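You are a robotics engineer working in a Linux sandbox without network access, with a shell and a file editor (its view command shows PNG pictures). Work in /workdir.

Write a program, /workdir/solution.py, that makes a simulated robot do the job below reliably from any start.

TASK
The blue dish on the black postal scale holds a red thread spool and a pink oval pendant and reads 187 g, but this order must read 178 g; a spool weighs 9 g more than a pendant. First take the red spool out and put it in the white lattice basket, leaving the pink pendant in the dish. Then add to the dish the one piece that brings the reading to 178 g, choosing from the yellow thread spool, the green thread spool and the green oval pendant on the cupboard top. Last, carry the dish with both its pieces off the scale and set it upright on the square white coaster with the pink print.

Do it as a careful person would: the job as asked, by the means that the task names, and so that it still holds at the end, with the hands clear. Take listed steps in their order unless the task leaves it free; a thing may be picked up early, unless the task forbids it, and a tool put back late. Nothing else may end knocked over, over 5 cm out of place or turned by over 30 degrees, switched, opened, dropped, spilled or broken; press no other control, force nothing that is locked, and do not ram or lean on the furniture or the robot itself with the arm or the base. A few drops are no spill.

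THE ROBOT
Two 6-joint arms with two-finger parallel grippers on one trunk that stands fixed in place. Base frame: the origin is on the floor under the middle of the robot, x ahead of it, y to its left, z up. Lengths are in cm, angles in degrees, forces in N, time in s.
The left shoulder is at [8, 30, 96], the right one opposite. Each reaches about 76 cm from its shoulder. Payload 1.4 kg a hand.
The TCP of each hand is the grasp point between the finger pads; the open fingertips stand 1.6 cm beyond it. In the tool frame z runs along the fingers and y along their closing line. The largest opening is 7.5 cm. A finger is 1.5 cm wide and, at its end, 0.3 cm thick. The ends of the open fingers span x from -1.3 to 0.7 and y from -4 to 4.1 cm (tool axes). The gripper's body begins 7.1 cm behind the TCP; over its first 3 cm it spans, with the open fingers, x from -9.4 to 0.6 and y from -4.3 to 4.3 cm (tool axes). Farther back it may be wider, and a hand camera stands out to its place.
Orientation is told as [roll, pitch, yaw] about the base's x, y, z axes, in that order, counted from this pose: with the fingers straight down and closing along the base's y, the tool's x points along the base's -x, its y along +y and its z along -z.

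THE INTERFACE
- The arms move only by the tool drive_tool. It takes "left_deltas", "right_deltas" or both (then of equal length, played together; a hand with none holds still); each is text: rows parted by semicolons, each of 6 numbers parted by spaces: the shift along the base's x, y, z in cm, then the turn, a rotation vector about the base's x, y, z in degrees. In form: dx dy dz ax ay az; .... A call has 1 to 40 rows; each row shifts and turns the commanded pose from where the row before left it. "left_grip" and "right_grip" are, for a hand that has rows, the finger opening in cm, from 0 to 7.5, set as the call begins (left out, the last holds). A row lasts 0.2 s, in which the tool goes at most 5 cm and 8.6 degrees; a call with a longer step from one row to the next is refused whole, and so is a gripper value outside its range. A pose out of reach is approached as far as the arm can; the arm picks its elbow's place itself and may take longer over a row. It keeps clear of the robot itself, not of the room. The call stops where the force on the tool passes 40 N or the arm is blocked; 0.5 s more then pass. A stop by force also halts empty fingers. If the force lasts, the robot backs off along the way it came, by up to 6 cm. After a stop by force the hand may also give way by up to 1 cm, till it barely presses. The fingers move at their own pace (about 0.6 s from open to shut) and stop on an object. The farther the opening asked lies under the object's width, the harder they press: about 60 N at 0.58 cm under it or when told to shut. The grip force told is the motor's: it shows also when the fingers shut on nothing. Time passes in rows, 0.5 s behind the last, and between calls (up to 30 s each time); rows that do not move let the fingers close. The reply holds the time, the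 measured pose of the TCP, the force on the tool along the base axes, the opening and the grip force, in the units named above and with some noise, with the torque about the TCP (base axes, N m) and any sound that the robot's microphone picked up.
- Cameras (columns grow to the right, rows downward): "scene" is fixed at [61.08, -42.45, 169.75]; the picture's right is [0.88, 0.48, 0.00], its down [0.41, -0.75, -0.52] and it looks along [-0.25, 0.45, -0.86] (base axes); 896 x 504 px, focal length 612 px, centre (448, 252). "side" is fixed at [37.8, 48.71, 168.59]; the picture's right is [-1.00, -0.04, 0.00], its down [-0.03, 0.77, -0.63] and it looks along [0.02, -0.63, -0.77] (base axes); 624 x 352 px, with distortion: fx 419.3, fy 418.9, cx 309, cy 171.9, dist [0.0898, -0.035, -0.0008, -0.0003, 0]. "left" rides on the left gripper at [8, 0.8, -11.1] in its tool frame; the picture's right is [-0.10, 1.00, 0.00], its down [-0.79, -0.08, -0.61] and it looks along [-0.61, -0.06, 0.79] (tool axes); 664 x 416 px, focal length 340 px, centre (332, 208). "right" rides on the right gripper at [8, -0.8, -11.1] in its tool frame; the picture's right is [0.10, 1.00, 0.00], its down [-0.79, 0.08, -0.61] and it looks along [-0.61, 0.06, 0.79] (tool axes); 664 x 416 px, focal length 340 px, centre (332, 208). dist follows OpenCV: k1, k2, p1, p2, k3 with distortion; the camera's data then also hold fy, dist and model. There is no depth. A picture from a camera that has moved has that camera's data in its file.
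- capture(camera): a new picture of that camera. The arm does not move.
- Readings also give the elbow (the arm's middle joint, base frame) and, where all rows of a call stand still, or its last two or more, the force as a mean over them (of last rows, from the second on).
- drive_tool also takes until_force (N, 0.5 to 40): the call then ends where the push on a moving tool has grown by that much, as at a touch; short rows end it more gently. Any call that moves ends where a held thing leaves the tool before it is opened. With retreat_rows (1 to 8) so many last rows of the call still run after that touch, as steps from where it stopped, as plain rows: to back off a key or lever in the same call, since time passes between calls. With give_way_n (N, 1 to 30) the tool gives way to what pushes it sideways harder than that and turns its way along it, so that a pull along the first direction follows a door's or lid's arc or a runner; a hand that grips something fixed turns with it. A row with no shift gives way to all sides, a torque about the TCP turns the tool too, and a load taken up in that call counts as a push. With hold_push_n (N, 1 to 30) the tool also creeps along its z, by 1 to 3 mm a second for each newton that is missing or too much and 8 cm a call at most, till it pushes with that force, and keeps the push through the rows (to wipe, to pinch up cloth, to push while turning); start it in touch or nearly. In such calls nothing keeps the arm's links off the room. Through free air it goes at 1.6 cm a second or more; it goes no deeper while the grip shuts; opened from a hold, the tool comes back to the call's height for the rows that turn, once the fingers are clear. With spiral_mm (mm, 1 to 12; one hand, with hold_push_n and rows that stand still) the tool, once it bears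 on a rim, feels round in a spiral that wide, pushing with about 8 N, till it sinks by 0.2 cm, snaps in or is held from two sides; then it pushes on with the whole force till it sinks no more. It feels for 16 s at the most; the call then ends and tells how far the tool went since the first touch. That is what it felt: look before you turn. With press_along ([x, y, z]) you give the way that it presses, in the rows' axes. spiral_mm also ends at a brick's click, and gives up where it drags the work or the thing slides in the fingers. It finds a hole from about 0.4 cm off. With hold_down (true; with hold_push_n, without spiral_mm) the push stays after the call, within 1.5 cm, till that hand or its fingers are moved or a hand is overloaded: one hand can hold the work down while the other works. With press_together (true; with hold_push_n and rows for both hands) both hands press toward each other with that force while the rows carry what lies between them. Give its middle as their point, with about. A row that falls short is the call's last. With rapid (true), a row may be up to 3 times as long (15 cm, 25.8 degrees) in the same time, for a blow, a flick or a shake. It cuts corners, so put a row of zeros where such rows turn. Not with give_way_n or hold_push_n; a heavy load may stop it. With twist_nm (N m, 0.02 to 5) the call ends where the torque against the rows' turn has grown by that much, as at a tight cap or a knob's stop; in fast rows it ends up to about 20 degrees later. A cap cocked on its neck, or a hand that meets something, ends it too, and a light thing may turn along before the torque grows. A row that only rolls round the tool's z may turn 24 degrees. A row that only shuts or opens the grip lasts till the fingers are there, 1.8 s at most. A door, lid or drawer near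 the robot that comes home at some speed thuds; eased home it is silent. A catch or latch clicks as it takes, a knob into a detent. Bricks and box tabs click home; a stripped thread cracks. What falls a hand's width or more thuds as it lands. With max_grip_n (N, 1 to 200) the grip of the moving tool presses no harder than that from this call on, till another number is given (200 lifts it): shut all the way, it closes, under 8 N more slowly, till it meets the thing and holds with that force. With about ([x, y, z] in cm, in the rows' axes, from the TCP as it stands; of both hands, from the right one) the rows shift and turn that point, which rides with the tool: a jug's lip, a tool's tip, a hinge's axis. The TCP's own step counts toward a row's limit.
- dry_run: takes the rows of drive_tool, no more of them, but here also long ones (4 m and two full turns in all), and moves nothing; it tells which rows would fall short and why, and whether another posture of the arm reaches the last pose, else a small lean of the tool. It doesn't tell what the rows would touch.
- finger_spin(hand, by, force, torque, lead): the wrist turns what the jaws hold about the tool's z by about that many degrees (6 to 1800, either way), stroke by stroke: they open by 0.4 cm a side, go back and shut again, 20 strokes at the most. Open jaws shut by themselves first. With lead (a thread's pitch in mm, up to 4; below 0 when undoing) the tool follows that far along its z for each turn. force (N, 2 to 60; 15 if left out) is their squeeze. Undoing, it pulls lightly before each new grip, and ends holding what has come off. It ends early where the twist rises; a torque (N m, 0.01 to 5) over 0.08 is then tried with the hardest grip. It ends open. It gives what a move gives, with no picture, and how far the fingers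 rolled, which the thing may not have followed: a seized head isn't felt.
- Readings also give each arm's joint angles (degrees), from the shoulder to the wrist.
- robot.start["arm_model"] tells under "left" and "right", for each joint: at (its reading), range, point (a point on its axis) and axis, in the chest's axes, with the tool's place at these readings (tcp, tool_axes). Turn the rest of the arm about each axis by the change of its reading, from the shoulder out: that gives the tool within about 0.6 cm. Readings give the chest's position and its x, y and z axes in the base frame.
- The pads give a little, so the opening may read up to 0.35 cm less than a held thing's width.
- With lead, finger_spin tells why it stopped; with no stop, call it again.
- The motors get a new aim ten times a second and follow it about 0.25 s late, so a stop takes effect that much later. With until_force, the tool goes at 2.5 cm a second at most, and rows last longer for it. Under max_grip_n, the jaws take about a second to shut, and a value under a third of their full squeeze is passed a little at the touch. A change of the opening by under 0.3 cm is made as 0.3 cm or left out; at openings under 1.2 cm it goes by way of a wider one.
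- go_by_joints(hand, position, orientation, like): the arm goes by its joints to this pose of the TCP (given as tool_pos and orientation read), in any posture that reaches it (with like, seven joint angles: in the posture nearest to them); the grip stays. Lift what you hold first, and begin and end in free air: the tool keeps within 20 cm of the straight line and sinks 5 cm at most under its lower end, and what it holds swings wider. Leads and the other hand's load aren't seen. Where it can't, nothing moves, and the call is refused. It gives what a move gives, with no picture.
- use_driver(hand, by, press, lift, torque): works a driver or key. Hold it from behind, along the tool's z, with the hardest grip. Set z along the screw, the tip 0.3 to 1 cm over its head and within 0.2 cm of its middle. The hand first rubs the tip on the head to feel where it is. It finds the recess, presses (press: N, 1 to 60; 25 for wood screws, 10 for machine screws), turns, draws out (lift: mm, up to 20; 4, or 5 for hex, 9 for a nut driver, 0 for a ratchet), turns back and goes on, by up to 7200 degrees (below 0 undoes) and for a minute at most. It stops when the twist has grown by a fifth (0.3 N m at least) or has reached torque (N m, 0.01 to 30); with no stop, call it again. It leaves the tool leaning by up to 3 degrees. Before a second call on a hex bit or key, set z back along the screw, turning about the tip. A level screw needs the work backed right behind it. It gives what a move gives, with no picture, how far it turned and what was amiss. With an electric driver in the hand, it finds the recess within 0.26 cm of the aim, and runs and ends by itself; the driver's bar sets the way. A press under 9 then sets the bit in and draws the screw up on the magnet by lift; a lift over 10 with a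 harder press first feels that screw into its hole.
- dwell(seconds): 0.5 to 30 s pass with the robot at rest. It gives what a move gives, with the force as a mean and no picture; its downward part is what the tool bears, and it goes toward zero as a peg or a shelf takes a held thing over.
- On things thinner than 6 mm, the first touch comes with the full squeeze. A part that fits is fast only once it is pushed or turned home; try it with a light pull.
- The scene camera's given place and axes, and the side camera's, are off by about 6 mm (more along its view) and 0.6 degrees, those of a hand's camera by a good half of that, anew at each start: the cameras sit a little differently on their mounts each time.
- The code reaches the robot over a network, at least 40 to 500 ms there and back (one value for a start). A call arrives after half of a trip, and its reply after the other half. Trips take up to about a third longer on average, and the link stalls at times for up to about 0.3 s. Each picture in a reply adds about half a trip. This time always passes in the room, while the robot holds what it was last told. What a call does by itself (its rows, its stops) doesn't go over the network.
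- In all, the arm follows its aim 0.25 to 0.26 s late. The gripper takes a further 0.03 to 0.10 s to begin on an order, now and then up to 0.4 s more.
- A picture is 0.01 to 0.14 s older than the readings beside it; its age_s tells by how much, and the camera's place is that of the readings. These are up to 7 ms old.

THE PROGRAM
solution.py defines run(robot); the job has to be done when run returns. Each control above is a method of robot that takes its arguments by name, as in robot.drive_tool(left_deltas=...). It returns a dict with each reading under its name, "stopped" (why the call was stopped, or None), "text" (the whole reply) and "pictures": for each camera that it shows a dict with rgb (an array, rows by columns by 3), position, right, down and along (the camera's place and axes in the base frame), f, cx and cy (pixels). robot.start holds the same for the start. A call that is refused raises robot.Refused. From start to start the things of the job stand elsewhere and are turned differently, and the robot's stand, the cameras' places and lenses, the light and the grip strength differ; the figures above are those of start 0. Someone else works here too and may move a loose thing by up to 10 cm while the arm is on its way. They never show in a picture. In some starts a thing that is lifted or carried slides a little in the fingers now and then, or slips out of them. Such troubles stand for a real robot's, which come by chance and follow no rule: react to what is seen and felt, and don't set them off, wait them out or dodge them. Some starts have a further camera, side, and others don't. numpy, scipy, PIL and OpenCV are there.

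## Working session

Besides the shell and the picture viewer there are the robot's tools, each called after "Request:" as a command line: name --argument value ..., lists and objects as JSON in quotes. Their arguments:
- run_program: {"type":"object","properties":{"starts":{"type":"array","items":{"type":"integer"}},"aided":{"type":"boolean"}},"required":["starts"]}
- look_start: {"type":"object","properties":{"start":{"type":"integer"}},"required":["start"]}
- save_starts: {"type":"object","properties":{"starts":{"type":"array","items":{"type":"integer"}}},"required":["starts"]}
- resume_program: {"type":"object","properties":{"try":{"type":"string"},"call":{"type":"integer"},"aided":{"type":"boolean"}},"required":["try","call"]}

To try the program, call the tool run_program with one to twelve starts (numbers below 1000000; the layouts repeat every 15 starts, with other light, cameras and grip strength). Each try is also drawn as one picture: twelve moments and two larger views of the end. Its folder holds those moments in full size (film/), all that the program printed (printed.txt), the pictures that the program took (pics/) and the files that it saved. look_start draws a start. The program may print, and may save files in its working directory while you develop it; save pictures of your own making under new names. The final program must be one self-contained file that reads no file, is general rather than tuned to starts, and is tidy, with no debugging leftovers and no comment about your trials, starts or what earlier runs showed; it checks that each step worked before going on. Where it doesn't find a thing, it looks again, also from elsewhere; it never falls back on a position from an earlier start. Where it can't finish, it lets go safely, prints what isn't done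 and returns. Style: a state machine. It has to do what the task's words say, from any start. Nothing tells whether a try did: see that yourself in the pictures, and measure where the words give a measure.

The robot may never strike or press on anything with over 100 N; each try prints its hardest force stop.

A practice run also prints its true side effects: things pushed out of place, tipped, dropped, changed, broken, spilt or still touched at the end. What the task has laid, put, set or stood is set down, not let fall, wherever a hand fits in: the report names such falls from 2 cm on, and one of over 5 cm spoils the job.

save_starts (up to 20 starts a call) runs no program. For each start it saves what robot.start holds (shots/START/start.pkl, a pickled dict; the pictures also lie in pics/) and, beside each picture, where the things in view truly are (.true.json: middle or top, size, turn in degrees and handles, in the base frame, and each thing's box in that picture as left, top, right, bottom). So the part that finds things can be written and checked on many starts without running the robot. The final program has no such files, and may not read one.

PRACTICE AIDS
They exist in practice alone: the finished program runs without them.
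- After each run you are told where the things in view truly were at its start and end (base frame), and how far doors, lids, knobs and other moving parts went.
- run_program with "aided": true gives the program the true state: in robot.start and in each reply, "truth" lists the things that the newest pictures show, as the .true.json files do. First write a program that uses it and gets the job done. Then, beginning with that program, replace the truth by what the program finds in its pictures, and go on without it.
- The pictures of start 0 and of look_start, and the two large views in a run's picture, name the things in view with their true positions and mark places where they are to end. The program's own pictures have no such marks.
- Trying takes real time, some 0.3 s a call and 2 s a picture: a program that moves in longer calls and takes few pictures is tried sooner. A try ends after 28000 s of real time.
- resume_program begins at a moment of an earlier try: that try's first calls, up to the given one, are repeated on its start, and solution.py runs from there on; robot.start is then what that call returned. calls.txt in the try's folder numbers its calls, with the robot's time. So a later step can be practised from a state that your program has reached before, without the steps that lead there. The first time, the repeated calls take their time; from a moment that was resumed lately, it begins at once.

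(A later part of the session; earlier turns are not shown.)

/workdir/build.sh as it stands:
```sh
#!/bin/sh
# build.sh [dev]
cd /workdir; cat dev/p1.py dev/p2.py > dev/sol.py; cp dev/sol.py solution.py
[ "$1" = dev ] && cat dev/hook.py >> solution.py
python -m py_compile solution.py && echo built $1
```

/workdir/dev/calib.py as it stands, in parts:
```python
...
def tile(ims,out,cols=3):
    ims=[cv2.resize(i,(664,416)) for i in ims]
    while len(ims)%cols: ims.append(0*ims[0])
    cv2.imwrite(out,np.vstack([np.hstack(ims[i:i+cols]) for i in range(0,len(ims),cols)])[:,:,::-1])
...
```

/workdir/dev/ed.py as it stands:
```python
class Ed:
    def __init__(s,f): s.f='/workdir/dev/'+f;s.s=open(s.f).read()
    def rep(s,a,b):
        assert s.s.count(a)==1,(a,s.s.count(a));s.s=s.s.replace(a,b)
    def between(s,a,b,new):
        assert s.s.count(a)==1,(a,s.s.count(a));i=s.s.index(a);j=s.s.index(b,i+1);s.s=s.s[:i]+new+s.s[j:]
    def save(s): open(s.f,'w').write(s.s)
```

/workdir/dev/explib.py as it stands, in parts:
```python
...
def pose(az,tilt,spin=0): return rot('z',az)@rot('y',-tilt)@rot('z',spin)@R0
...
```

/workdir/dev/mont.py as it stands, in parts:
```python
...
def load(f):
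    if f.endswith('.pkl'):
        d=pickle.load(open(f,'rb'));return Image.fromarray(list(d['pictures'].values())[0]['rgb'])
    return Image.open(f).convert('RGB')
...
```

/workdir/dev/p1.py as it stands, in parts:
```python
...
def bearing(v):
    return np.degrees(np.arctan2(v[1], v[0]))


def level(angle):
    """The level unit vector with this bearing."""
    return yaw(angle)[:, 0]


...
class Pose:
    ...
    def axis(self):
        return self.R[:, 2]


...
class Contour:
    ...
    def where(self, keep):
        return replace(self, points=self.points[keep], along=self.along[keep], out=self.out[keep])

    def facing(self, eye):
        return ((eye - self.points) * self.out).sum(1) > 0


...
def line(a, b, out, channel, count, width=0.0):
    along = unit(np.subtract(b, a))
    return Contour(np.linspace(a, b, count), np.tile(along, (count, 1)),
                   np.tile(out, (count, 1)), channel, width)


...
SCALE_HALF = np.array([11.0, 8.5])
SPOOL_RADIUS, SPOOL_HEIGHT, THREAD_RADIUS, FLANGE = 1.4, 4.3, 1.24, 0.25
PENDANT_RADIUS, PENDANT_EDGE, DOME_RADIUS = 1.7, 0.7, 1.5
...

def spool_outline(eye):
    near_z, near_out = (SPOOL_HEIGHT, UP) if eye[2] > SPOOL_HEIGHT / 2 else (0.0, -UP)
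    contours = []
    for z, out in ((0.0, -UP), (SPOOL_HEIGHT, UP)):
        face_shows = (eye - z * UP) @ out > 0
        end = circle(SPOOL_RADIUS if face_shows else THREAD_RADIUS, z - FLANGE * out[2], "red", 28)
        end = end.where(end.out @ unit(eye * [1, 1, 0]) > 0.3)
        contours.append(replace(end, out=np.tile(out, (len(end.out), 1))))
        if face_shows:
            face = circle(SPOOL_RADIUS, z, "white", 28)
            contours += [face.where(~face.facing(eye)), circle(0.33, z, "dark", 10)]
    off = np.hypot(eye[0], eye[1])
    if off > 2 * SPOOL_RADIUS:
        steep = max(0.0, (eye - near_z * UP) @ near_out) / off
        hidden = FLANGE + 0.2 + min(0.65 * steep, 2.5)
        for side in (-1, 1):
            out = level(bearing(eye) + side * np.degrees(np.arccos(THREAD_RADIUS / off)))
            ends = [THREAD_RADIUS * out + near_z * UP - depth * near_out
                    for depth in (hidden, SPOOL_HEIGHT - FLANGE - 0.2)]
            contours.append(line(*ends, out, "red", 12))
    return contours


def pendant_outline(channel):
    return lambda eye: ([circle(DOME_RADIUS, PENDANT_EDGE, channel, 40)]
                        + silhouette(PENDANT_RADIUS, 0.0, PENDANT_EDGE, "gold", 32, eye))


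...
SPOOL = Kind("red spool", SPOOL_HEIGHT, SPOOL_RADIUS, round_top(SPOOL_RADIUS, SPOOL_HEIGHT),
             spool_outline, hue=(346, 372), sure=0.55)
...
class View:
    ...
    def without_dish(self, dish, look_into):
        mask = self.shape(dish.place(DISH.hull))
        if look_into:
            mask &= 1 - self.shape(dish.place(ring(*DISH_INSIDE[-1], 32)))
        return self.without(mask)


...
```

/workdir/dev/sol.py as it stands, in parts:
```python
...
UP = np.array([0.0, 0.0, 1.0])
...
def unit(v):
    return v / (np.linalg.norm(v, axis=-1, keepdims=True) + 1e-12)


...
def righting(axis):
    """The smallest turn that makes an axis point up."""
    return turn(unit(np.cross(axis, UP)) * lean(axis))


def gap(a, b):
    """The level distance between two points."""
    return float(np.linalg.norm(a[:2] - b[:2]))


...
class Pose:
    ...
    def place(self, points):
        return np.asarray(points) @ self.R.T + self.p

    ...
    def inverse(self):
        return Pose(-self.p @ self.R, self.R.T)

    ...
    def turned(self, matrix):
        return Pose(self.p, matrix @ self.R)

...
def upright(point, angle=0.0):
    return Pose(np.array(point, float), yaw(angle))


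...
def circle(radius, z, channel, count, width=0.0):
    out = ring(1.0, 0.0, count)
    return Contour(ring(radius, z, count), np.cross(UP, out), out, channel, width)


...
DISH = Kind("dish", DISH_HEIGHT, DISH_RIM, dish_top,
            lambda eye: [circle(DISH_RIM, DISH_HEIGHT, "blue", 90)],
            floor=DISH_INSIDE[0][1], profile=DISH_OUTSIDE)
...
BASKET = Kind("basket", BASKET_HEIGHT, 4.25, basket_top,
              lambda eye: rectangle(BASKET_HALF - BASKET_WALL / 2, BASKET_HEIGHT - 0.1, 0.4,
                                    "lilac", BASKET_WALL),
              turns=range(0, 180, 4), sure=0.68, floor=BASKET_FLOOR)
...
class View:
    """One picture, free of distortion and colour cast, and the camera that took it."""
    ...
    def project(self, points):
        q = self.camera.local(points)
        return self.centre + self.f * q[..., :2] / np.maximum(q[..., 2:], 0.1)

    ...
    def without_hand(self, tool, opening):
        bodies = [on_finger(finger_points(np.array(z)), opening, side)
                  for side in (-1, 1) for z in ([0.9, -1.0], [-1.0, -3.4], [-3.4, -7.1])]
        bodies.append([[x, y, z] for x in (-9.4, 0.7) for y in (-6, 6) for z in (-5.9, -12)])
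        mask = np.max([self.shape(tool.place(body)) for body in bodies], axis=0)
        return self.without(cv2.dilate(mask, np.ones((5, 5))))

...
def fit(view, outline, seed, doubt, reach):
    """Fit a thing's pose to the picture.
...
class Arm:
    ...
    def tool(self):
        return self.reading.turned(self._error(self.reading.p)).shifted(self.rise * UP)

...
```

View /workdir/pics/a.png

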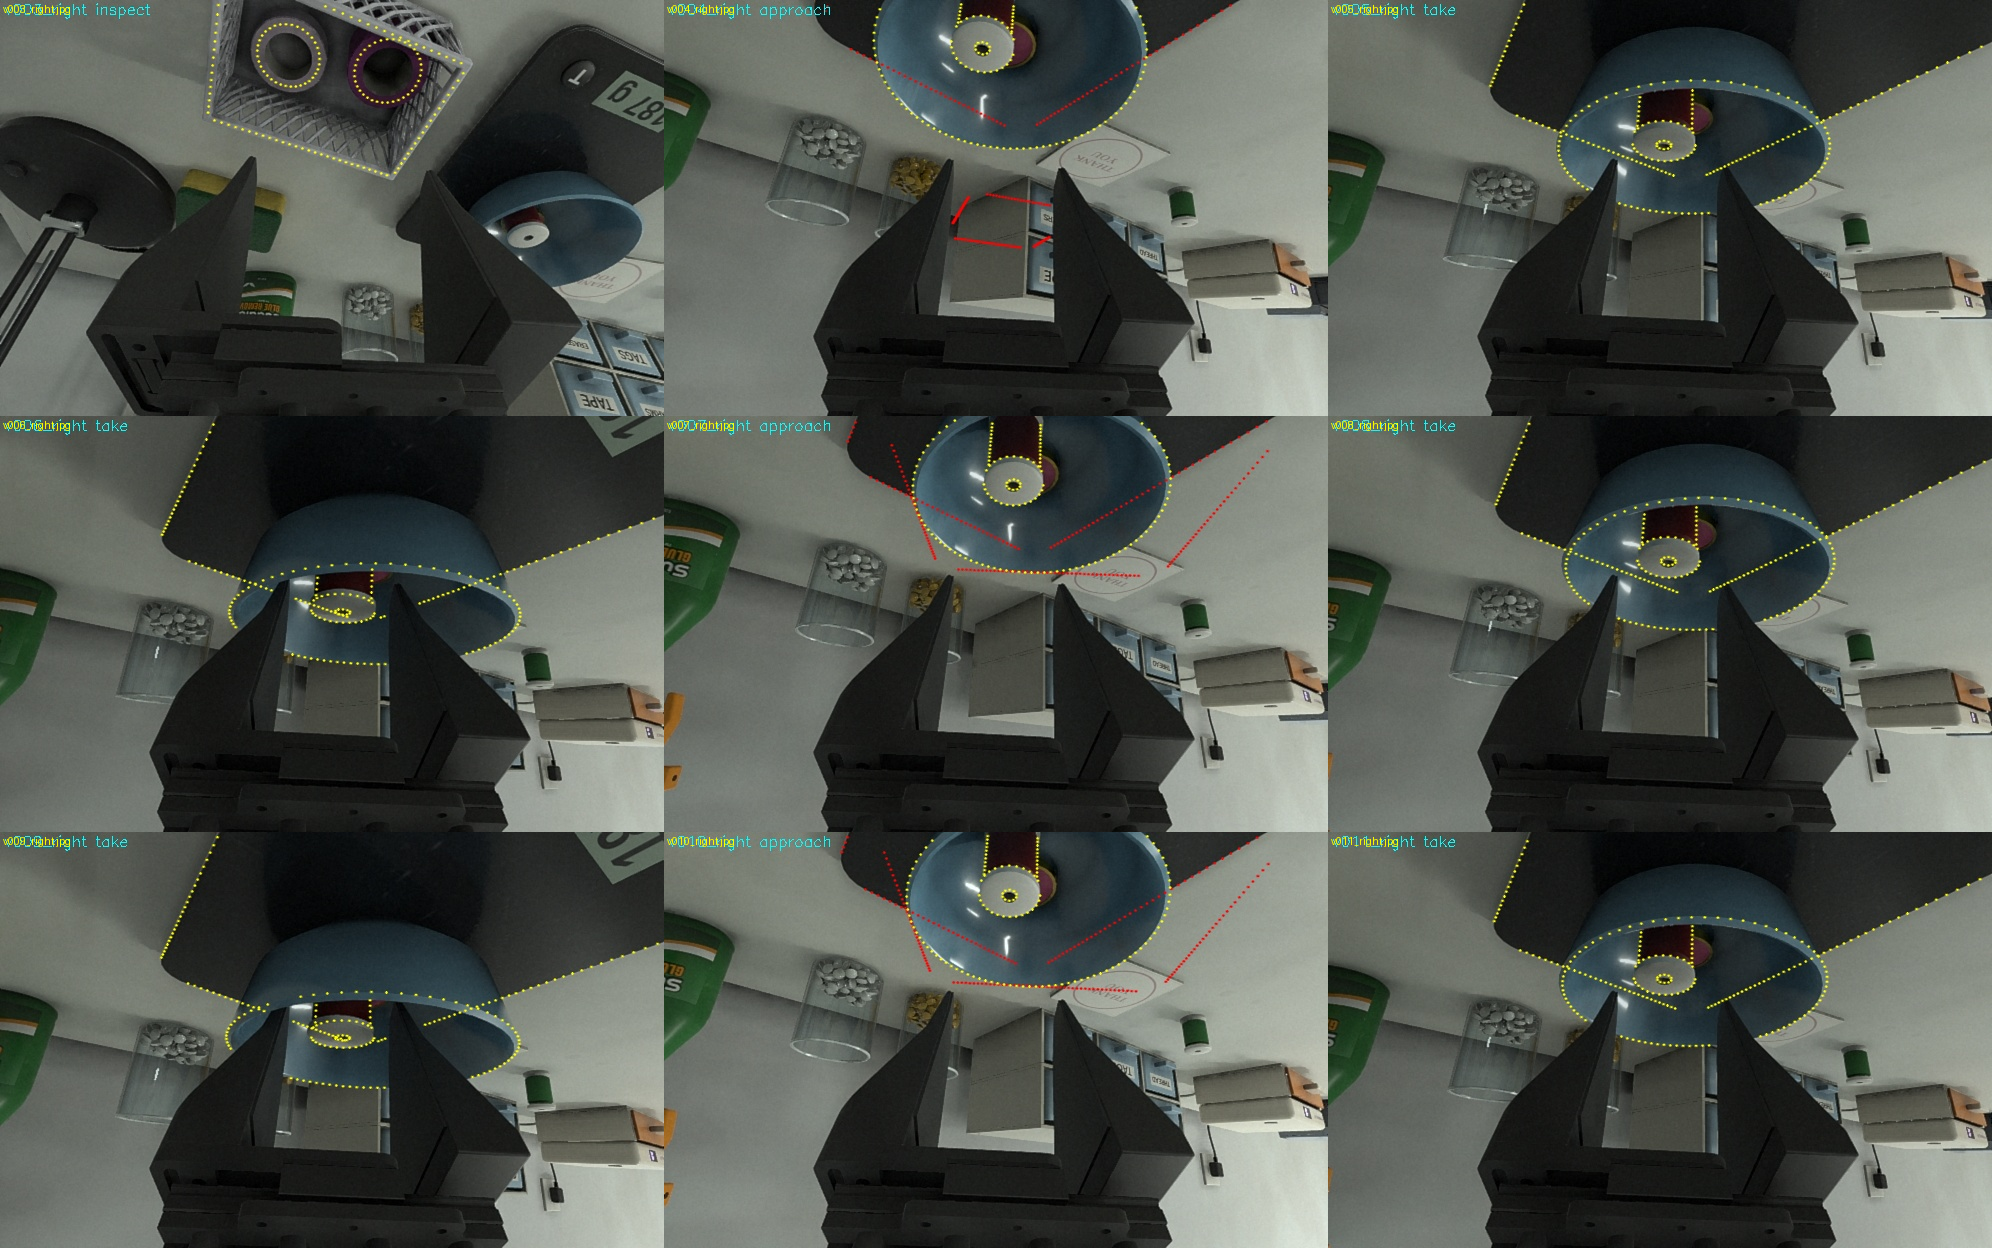

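```bash
cd /workdir; awk 'NR>90' runs/004_start0/log.txt | grep -v "scale\|twist" | awk '/== carry/{f=1} f' | head -48 | cut -c1-170; head -c 700 runs/004_start0/calls.txt; grep -n "w 2\.\|w 0\." runs/004_start0/log.txt | head -3
```

```text
== carry the red spool in the basket cpu 4.4
   plan release [ 48.68 -19.91  89.12] heading 1 az 13 lean 29 held [1.36 0.08 3.61] [ 6.69 28.12 30.61] foot [2.42 0.73 0.3 ]
#51 t50.4 r 2 d [0.   0.   3.04] 0deg -> [51.9  -3.   97.95] F [-9.1, -5.0, -4.6] w 2.64 59.9   
#52 t53.4 r 12 d [ -4.18 -17.2   -0.31] 30deg -> [ 47.75 -19.88  96.91] F [-1.6, 0.0, -2.4] w 2.64 60.0   
#53 t54.1 r 1 d [-0.03 -0.32  0.73] 1deg -> [ 47.67 -20.22  97.68] F [6.5, 3.3, 1.4] w 2.64 59.8   
#54 capture v014_right
   fit red spool [ 48.59 -20.18  93.73] lean 8.1 share 0.73 shown 0.72 err [0.28 0.01 0.16] true tilt 3
   fit basket [ 46.97 -20.91  84.98] lean 0.9 share 0.93 shown 0.59 err [-0.05  0.14 -0.02] true tilt 0
   NOFIT purple tape 1 [ 45.82 -17.66  85.22] share 1.00 shown 0.58
   NOFIT pink tape 1 [ 47.66 -23.54  85.23] share 1.00 shown 0.58
   plan release [ 46.79 -21.79  90.42] heading 11 az 11 lean 21 held [0.87 0.06 3.54] [ 4.6  20.34 30.99] foot [ 0.27 -0.81  1.8 ]
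== set_down the red spool in the basket cpu 5.9
#55 t57.0 r 7 d [-1.13 -0.79  0.  ] 13deg -> [ 46.4  -21.15  98.15] F [-4.3, -0.2, -3.0] w 2.64 60.2   
#56 t57.8 r 1 d [ 0.12  0.17 -0.51] 1deg -> [ 46.43 -20.93  97.65] F [-8.8, -2.3, -3.3] w 2.64 60.0   
#57 t59.1 r 4 d [ 0.09 -0.05 -3.65] 0deg -> [ 46.71 -20.98  94.36] F [0.9, 0.3, 1.4] w 2.64 59.1   
#58 t59.9 r 1 d [-0.19 -0.   -0.36] 0deg -> [ 46.45 -21.07  93.73] F [1.4, 0.2, 1.4] w 2.64 59.9   
#59 capture v015_right
   fit red spool [ 46.67 -21.01  90.03] lean 2.9 share 0.73 shown 0.68 err [-0.04  0.06  0.28] true tilt 11
   fit basket [ 46.8  -20.96  84.95] lean 1.0 share 0.96 shown 0.79 err [-0.16  0.07 -0.05] true tilt 0
   fit purple tape [ 45.86 -17.62  85.22] lean 0.4 share 0.64 shown 1.00 err [ 0.07  0.08 -0.08] true tilt 0
   fit pink tape [ 47.66 -23.45  85.23] lean 0.5 share 0.97 shown 1.00 err [-0.13  0.05 -0.02] true tilt 0
   plan release [ 48.67 -19.9   89.94] heading 1 az 13 lean 17 held [0.93 0.05 3.17] [ 3.46 17.34 31.16] foot [1.83 0.95 1.64]
#60 t63.2 r 9 d [ 2.23  1.15 -0.06] 11deg -> [ 48.6  -20.1   93.66] F [-6.1, -1.7, -1.9] w 2.64 59.7   
#61 t64.0 r 1 d [ 0.07  0.2  -0.01] 1deg -> [ 48.69 -19.9   93.69] F [-6.0, -1.5, -2.0] w 2.64 60.0   
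#62 t64.9 r 2 d [-0.02 -0.   -1.7 ] 0deg -> [ 48.79 -19.86  92.36] F [0.2, -1.8, 3.0] w 2.64 60.3   
#63 t66.7 r 6 d [-0.12 -0.04 -2.07] 0deg -> [ 49.08 -19.67  90.68] F [3.8, 0.5, 6.1] w 2.64 59.3 {'until_force': 10.0}  
#64 t67.7 r 2 d [-0.41 -0.23 -0.39] 1deg -> [ 49.13 -19.81  90.68] F [6.8, 2.8, 6.0] w 2.64 60.0 {'until_force': 10.0}  
#65 t68.6 r 2 d [-0.46 -0.09 -0.39] 1deg -> [ 49.05 -19.65  90.62] F [2.2, 0.1, 4.3] w 2.64 59.8 {'until_force': 10.0}  
#66 t69.4 r 1 d [0. 0. 0.] 0deg -> [ 48.34 -19.84  89.9 ] F [-0.3, 0.3, 2.0] w 3.74 0.4 {'right_grip': 3.7}  
#67 t71.0 r 5 d [0. 0. 3.] 0deg -> [ 47.68 -20.04  91.66] F [-4.2, -0.5, -2.7] w 3.74 0.0   
#68 t72.5 r 5 d [0.   0.   6.68] 0deg -> [ 47.59 -20.11  98.68] F [-5.9, -1.8, -2.8] w 3.74 0.1   
== check the red spool in the basket cpu 6.8
#69 t73.7 r 3 d [-0.31  0.53 -0.34] 12deg -> [ 47.41 -19.68  98.51] F [-0.2, 0.0, -0.1] w 7.49 0.1 {'right_grip': 7.5}  
#70 capture v016_right
   fit basket [ 46.1  -21.32  84.95] lean 0.4 share 1.00 shown 0.70 err [-0.2   0.36 -0.05] true tilt 0
   NOFIT red spool 2 [ 48.   -18.89  85.38] share 0.28 shown 1.00
   NOFIT red spool 6 [ 47.56 -21.1   86.93] share 0.54 shown 1.00
!! Setback("the red spool in the basket doesn't show")
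== recover the red spool in the basket cpu 7.2
== survey the red spool in the basket cpu 7.2
#71 t76.7 r 10 d [-20.72  -6.69  -0.17] 5deg -> [ 26.94 -26.28  98.14] F [2.5, 2.0, 1.2] w 7.49 0.0 {'right_grip': 7.5}  
#72 capture v017_scene
   fit coaster [60.88 17.76 86.61] lean 0.2 share 1.00 shown 1.00 err [-0.02 -0.04  1.61] true tilt 0
   fit basket [ 46.37 -21.76  87.21] lean 0.2 share 0.99 shown 1.00 err [ 0.08 -0.06  2.21] true tilt 0
   fit dish [52.65 -1.27 88.84] lean 0.3 share 1.00 shown 1.00 err [ 0.05 -0.28  2.09] true tilt 0
#73 capture v018_side
== choose the red spool in the basket cpu 7.9
#74 t80.3 r 11 d [21.39  8.6   0.17] 6deg -> [ 48.06 -17.83  98.65] F [-7.9, -2.5, -4.5] w 7.49 0.1 {'right_grip': 7.5}  
1 1.1 s drive_tool
2 2.9 s drive_tool
3 4.0 s drive_tool
4 5.8 s drive_tool
5 7.9 s drive_tool
6 8.0 s capture
7 8.8 s capture
8 11.4 s drive_tool
9 11.5 s capture
10 14.1 s drive_tool
11 14.2 s capture
12 15.8 s drive_tool
13 16.6 s drive_tool
14 17.3 s drive_tool
15 18.1 s drive_tool
16 18.1 s capture
17 19.1 s drive_tool
18 20.1 s drive_tool
19 21.8 s drive_tool
20 22.6 s drive_tool
21 23.4 s drive_tool
22 23.4 s capture
23 24.6 s drive_tool
24 25.8 s drive_tool
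25 26.6 s drive_tool
26 26.7 s capture
27 28.3 s drive_tool
28 29.1 s drive_tool
29 29.1 s capture
30 30.1 s drive_tool
31 31.1 s drive_tool
32 32.7 s drive_tool
33 33.6 s drive_tool
34 34.6 s drive_tool
35 34.6 s capture
36 35.8 110:#48 t47.1 r 1 d [0. 0. 0.] 0deg -> [51.63 -3.02 91.56] F [-3.0, -2.2, 0.4] w 2.64 60.0 {'right_grip': 0.0}  
111:#49 t48.6 r 5 d [0. 0. 3.] 0deg -> [51.78 -2.95 94.61] F [-5.2, -2.6, -1.7] w 2.64 60.2   
116:#51 t50.4 r 2 d [0.   0.   3.04] 0deg -> [51.9  -3.   97.95] F [-9.1, -5.0, -4.6] w 2.64 59.9   
```

```bash
cd /workdir; python - <<'E'
import cv2,pickle,numpy as np
o=[]
for n,box in ((12,(250,120,430,240)),(13,(250,70,430,230)),(14,(250,70,430,230)),(15,(250,70,430,230))):
    a=pickle.load(open('runs/004_start0/v%03d_right.pkl'%n,'rb'))['cap']['pictures']['right']['rgb'][:,:,::-1];b=cv2.imread('runs/004_start0/v%03d_right.jpg'%n)
    o.append(np.vstack([cv2.resize(cv2.convertScaleAbs(x[70:230,265:425],alpha=1.5),None,fx=3,fy=3,interpolation=cv2.INTER_CUBIC) for x in(a,b)]))
top=np.hstack(o);bot=np.hstack([cv2.resize(cv2.imread('runs/004_start0/v%03d_right.jpg'%n),(640,401)) for n in(14,15,16)])
cv2.imwrite('pics/a.png',np.vstack([top,bot]))
E
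```

```text
(no output)
```

View /workdir/pics/a.png

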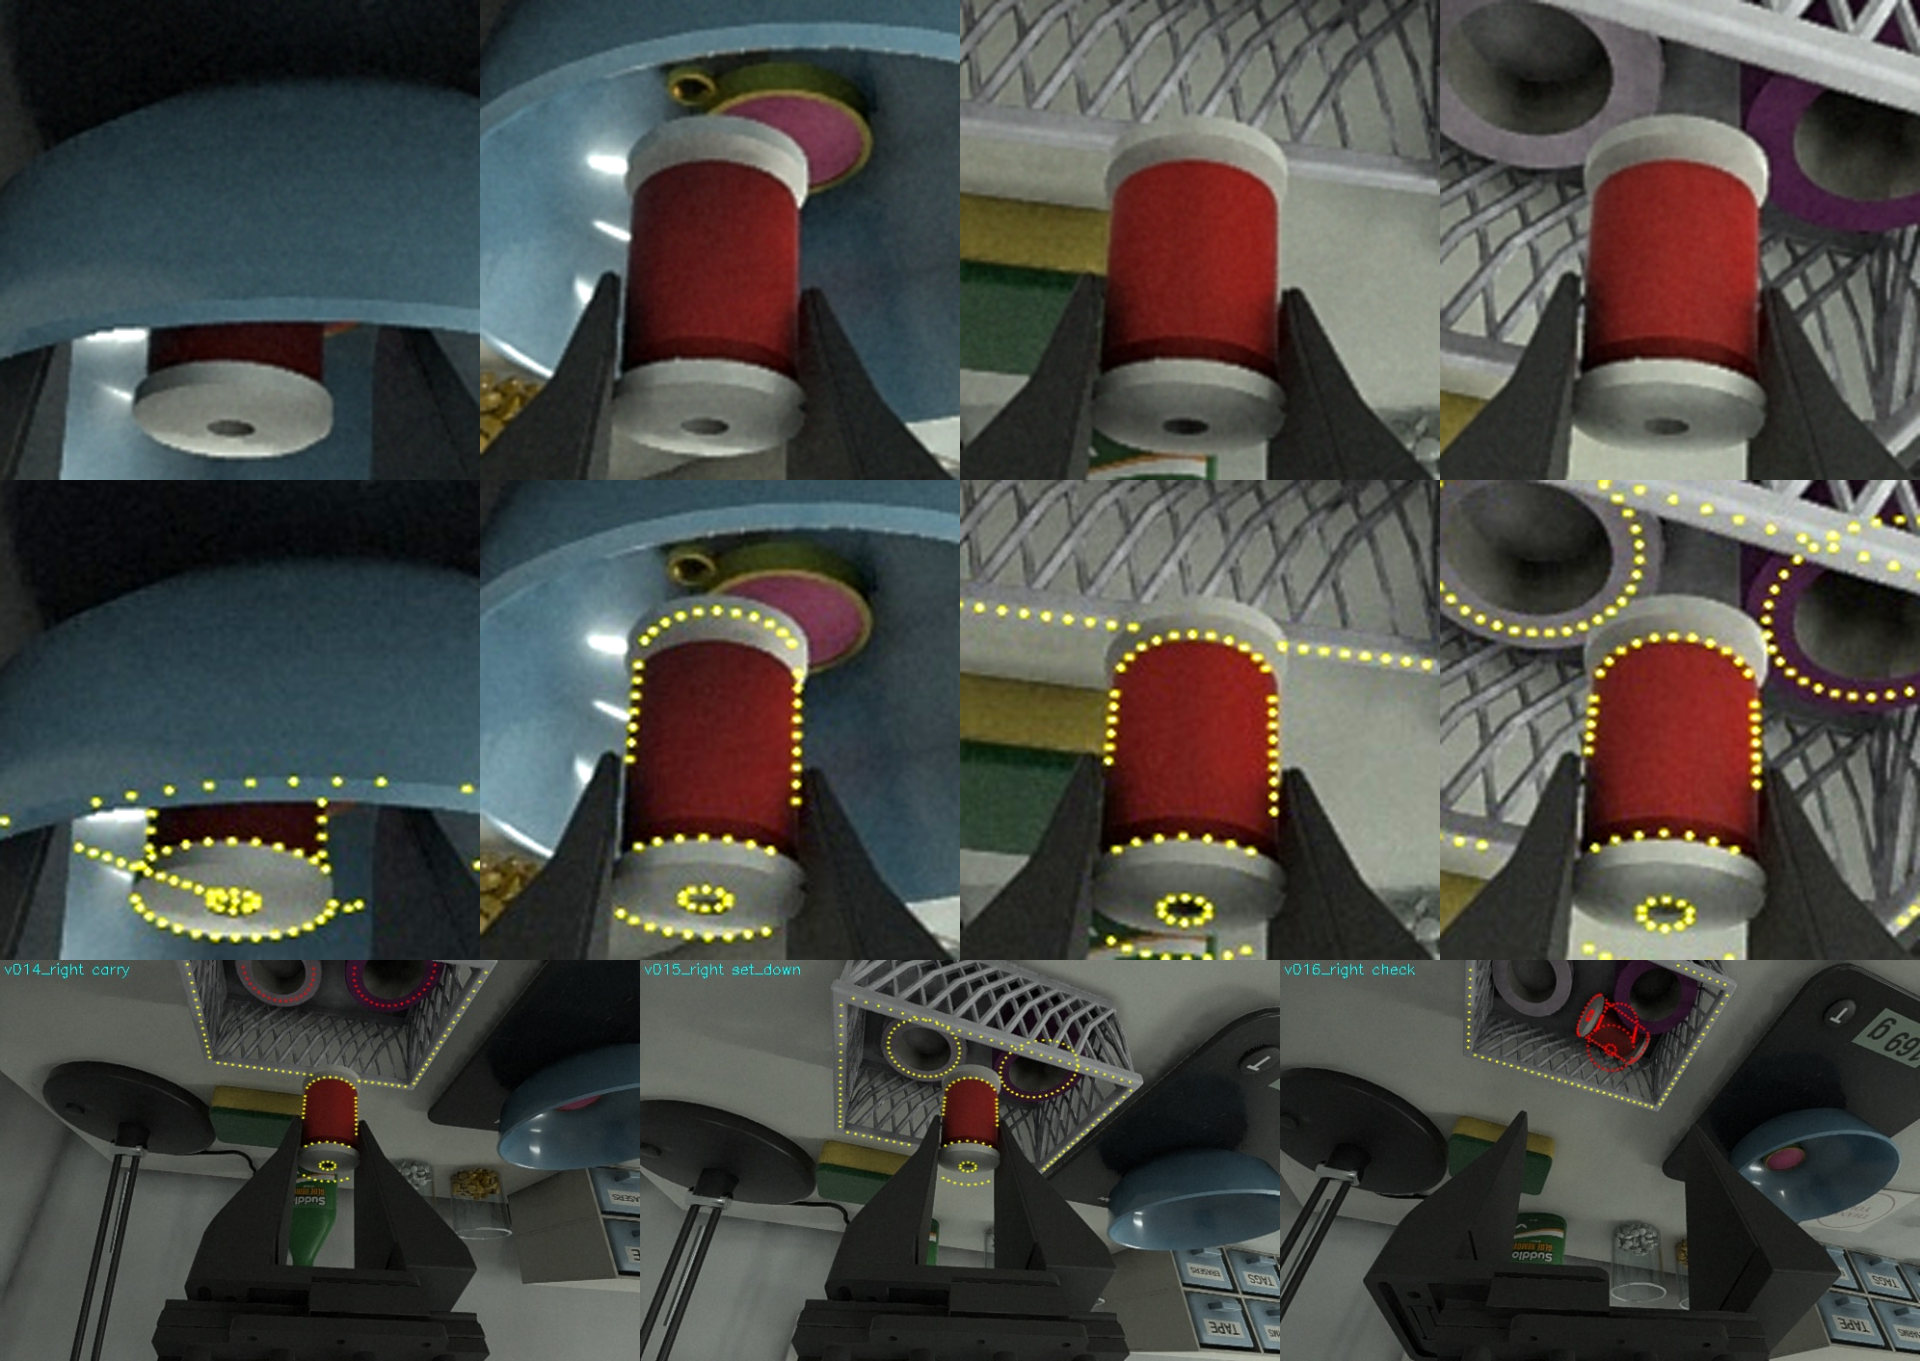

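```bash
cd /workdir; cat > dev/rep.py <<'E'
import sys,pickle,glob;sys.path.insert(0,'/workdir/dev')
import sol
from sol import *
from calib import tile
np.set_printoptions(precision=2,suppress=True,linewidth=220)
def load(f):
    d=pickle.load(open(f,'rb'));pic=list(d['cap']['pictures'].values())[0];tool=Pose(*d['tool'])
    d['pic']=pic;d['tool']=tool;d['mount']=Pose(*d['mount']);d['view']=View(pic,tool@d['mount']).without_hand(tool,d['opening'])
    d['truth']=d['cap'].get('truth');return d
def true(d,name,near=None):
    T=[t for t in d['truth'] if name in t['name']]
    return min(T,key=lambda t:gap(np.array(t['centre']),near)) if near is not None else T[0]
def draw(im,v,cs,pose,col=(255,255,0),s=1):
    for c in cs:
        for u in v.project(pose.place(c.points)):
            if abs(u).max()<3000: cv2.circle(im,tuple((((u+.5)*s-.5)*16).astype(int).tolist()),14,col,-1,cv2.LINE_AA,4)
E
cat > /tmp/t.py <<'E'
import sys;sys.path.insert(0,'/workdir/dev')
from rep import *
ims=[]
for n in (5,7,13,14):
    d=load('runs/004_start0/v%03d_right.pkl'%n);v=d['view']
    K,P=(DISH,upright([52.6,-1,86.8])) if n<14 else (BASKET,upright([47,-21,85],90))
    f=fit(v,K.outline,P,[2,2,.5,1,1,10],.8)
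    v.camera=upright(P.p)@upright(f.pose.p).turned(righting(f.pose.axis).T).inverse()@v.camera
    t=true(d,'spool',np.array([50,-10]));c=np.array(t['centre']);print(n,t['centre'],t['tilt'],t['foot_top_z'])
    # side view rectified on the plane through the axis, top on the top plane
    e=unit((v.camera.p-c)*[1,1,0]);s=np.cross(UP,e)
    a=np.arange(-2,2,.01);z=np.arange(3,-3,-.01)
    def im(P): 
        uv=v.project(P).astype(np.float32);return cv2.convertScaleAbs(cv2.remap(d['pic']['rgb'],uv[...,0],uv[...,1],cv2.INTER_CUBIC),alpha=1.6)
    th=np.radians(np.arange(-100,100,.5))
    A=im(c+1.22*(np.cos(th)[:,None]*e+np.sin(th)[:,None]*s)[None]+z[:,None,None]*UP)
    B=im(c+2.15*UP+a[None,:,None]*s+a[:,None,None]*e)
    for k in range(0,600,50): A[k,195:205]=(255,255,0)
    cv2.circle(B,(200,200),140,(255,255,0),1);cv2.circle(B,(200,200),33,(255,255,0),1)
    ims.append(np.vstack([B,A]))
cv2.imwrite('pics/a.png',np.hstack(ims)[:,:,::-1])
E
python /tmp/t.py
```

```text
5 [52.2, -2.9, 89.3] 0 [87.2, 91.5]
7 [52.2, -2.9, 89.3] 0 [87.2, 91.5]
13 [52.4, -2.9, 92.5] 1 [90.3, 94.7]
14 [48.0, -20.2, 95.7] 3 [93.5, 97.9]
```

View /workdir/pics/a.png

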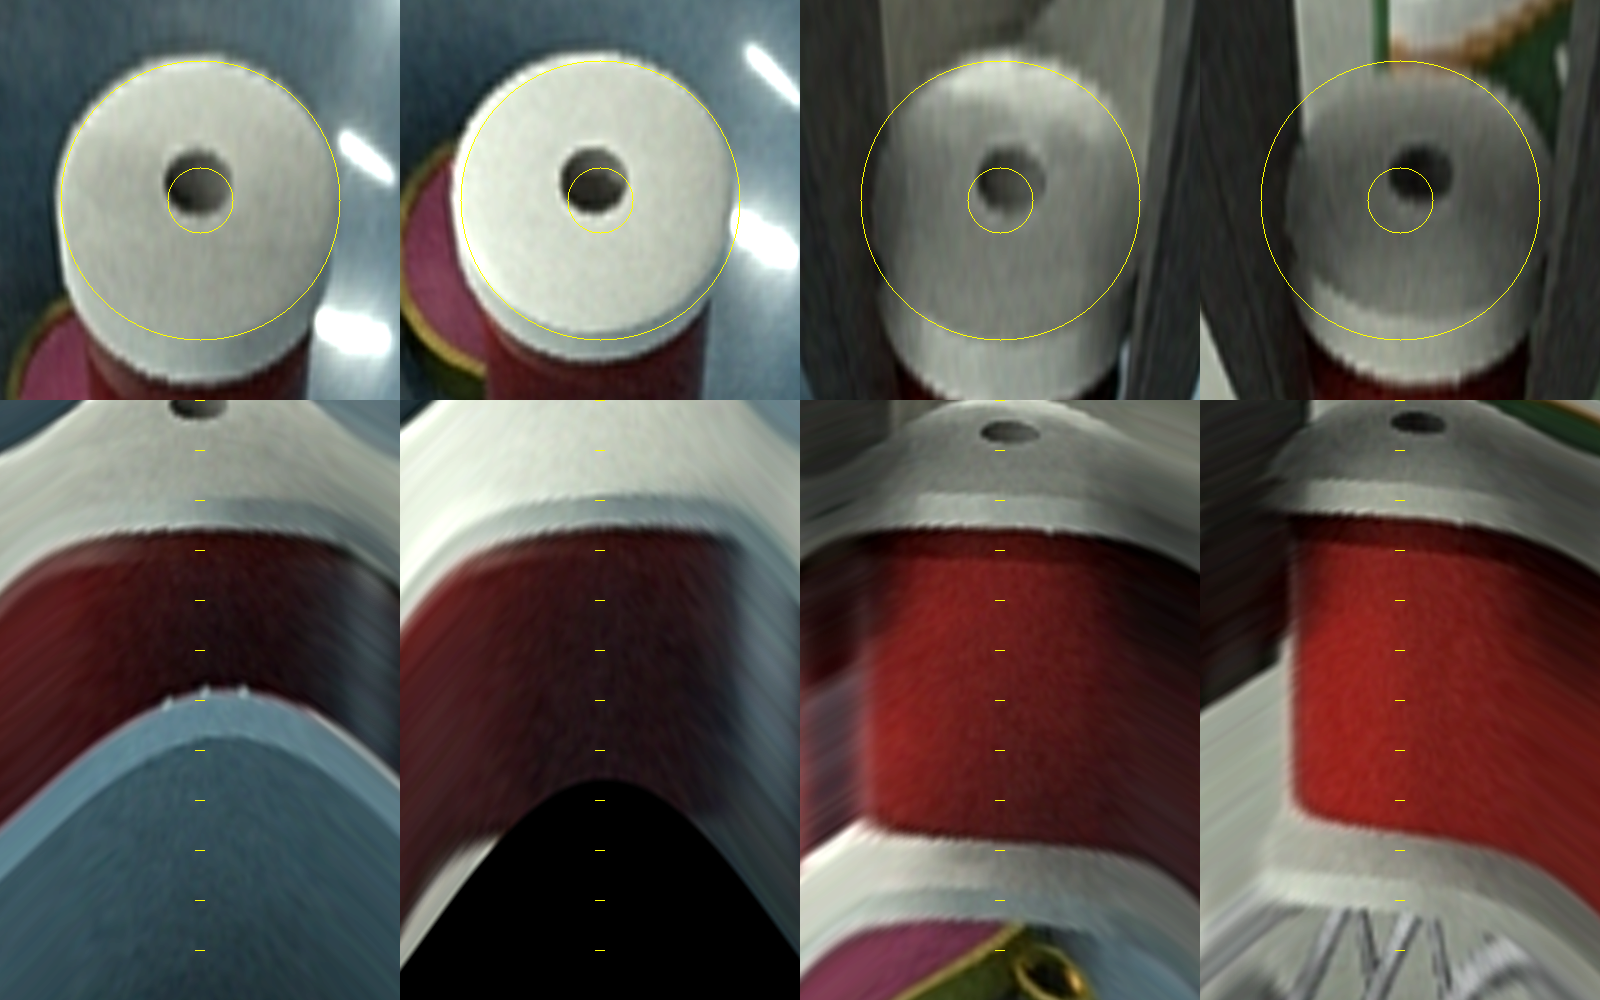

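```bash
cd /workdir; python - <<'E'
import sys;sys.path.insert(0,'/workdir/dev')
from ed import Ed
e=Ed('p1.py')
e.rep('SPOOL_RADIUS, SPOOL_HEIGHT, THREAD_RADIUS, FLANGE = 1.4, 4.3, 1.24, 0.25','SPOOL_RADIUS, SPOOL_HEIGHT, FLANGE, THREAD_RADIUS, THREAD_END = 1.38, 4.3, 0.3, 1.2, 0.68')
e.between('def spool_outline','def pendant_outline','''def spool_outline(eye):
    contours, off = [], np.hypot(eye[0], eye[1])
    thread = [THREAD_END + 0.1, SPOOL_HEIGHT - THREAD_END - 0.1]
    for end, (z, out) in enumerate(((0.0, -UP), (SPOOL_HEIGHT, UP))):
        beyond = (eye - z * UP) @ out
        if beyond > 0:
            face = circle(SPOOL_RADIUS, z, "white", 28)
            contours += [face.where(~face.facing(eye)), circle(0.33, z + 0.03 * out[2], "dark", 10)]
            thread[end] -= out[2] * min(0.65 * beyond / off, 2.0)
        radius, depth = (SPOOL_RADIUS, FLANGE) if beyond > 0.8 * off - 3 else (THREAD_RADIUS, THREAD_END)
        if beyond > 0:
            radius, depth = SPOOL_RADIUS, FLANGE
        else:
            radius, depth = THREAD_RADIUS, THREAD_END
        edge = circle(radius, z - depth * out[2], "red", 32)
        edge = edge.where(edge.out @ unit(eye * [1, 1, 0]) > 0.4)
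        contours.append(replace(edge, out=np.tile(out, (len(edge.out), 1))))
    if off > 2 * SPOOL_RADIUS:
        for side in (-1, 1):
            out = level(bearing(eye) + side * np.degrees(np.arccos(THREAD_RADIUS / off)))
            contours.append(line(*(THREAD_RADIUS * out + z * UP for z in thread), out, "red", 12))
    return contours


''')
e.rep('''        radius, depth = (SPOOL_RADIUS, FLANGE) if beyond > 0.8 * off - 3 else (THREAD_RADIUS, THREAD_END)
        if beyond > 0:
            radius, depth = SPOOL_RADIUS, FLANGE
        else:
            radius, depth = THREAD_RADIUS, THREAD_END
''','''        radius, depth = (SPOOL_RADIUS, FLANGE) if beyond > 0 else (THREAD_RADIUS, THREAD_END)
''')
e.save()
E
./build.sh dev
cat > /tmp/t.py <<'E'
import sys;sys.path.insert(0,'/workdir/dev')
from rep import *
L=[]
for n in (4,5,6,7,8,9,12,13,14,15):
    d=load('runs/004_start0/v%03d_right.pkl'%n);v=d['view']
    K,P=(DISH,upright([52.6,-1,86.8])) if n<14 else (BASKET,upright([47,-21,85],90))
    f=fit(v,K.outline,P,[2,2,.5,1,1,10],.8)
    v.camera=upright(P.p)@upright(f.pose.p).turned(righting(f.pose.axis).T).inverse()@v.camera
    if n<13: v=v.without_dish(P,True)
    t=true(d,'spool',np.array([50,-10]));L.append((n,v,np.array(t['centre']),t['tilt']))
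for R,TR,TE in((1.38,1.2,.68),(1.38,1.17,.68),(1.35,1.17,.68),(1.38,1.17,.6),(1.38,1.17,.75),(1.35,1.14,.68)):
    sol.SPOOL_RADIUS,sol.THREAD_RADIUS,sol.THREAD_END=R,TR,TE;o=[]
    for n,v,c,t in L:
        f=fit(v,SPOOL.outline,upright(c-SPOOL.middle),[2,2,.7,5,5,20],.6);e=unit((c-v.camera.p)*[1,1,0]);m=f.pose.place(SPOOL.middle)-c
        o.append('%d:%+.2f,%+.2f l%+.0f/%d %.2f'%(n,m@e,m[2],np.degrees(f.pose.axis@e),t,f.share))
    print(R,TR,TE,*o,sep=' | ')
E
python /tmp/t.py
```

```text
built dev
1.38 | 1.2 | 0.68 | 4:-0.27,+0.29 l+0/0 0.88 | 5:-0.42,+0.26 l-0/0 0.75 | 6:-0.04,+0.07 l-2/0 0.67 | 7:-0.43,+0.44 l+1/0 0.90 | 8:-0.30,+0.22 l-1/0 0.81 | 9:+0.00,+0.05 l-2/0 0.70 | 12:-0.49,+0.23 l-1/0 0.76 | 13:+0.05,+0.01 l-2/1 0.78 | 14:+0.32,-0.13 l+2/3 0.40 | 15:+0.11,-0.07 l+6/11 0.77
1.38 | 1.17 | 0.68 | 4:-0.48,+0.47 l+1/0 0.88 | 5:-0.69,+0.41 l+1/0 0.72 | 6:+0.06,+0.02 l-2/0 0.62 | 7:-0.67,+0.62 l+3/0 0.90 | 8:-0.52,+0.33 l+0/0 0.83 | 9:-0.10,+0.08 l-2/0 0.70 | 12:-0.64,+0.28 l-1/0 0.74 | 13:+0.05,-0.00 l-2/1 0.73 | 14:+0.23,-0.07 l+2/3 0.31 | 15:+0.04,-0.02 l+6/11 0.69
1.35 | 1.17 | 0.68 | 4:-0.53,+0.56 l+0/0 0.86 | 5:-0.74,+0.45 l+0/0 0.75 | 6:-0.29,+0.16 l-2/0 0.66 | 7:-0.68,+0.67 l+1/0 0.89 | 8:-0.60,+0.40 l-0/0 0.81 | 9:-0.26,+0.15 l-2/0 0.68 | 12:-0.79,+0.34 l-1/0 0.74 | 13:+0.07,-0.00 l-2/1 0.73 | 14:+0.22,-0.09 l+1/3 0.58 | 15:+0.02,-0.00 l+6/11 0.73
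1.38 | 1.17 | 0.6 | 4:-0.47,+0.45 l+1/0 0.90 | 5:-0.67,+0.40 l+1/0 0.73 | 6:-0.03,+0.05 l-2/0 0.62 | 7:-0.64,+0.61 l+2/0 0.87 | 8:-0.55,+0.35 l+1/0 0.81 | 9:-0.20,+0.11 l-1/0 0.66 | 12:-0.15,+0.10 l-2/0 0.65 | 13:+0.34,-0.11 l-2/1 0.76 | 14:+0.54,-0.23 l+1/3 0.62 | 15:+0.25,-0.14 l+5/11 0.71
1.38 | 1.17 | 0.75 | 4:-0.57,+0.55 l+2/0 0.86 | 5:-0.68,+0.40 l+1/0 0.73 | 6:+0.04,+0.02 l-2/0 0.64 | 7:-0.67,+0.62 l+3/0 0.89 | 8:-0.48,+0.31 l+0/0 0.83 | 9:+0.17,-0.01 l-3/0 0.68 | 12:-0.69,+0.30 l-0/0 0.74 | 13:-0.09,+0.05 l-1/1 0.67 | 14:+0.03,-0.01 l+1/3 0.57 | 15:-0.04,+0.00 l+7/11 0.70
1.35 | 1.14 | 0.68 | 4:-0.77,+0.76 l+2/0 0.86 | 5:-0.97,+0.58 l+1/0 0.77 | 6:-0.24,+0.14 l-2/0 0.64 | 7:-0.74,+0.71 l+2/0 0.85 | 8:-0.83,+0.52 l+1/0 0.81 | 9:-0.17,+0.12 l-2/0 0.70 | 12:-0.84,+0.36 l-1/0 0.71 | 13:+0.07,-0.01 l-2/1 0.68 | 14:+0.20,-0.06 l+1/3 0.70 | 15:-0.00,+0.00 l+6/11 0.55
```

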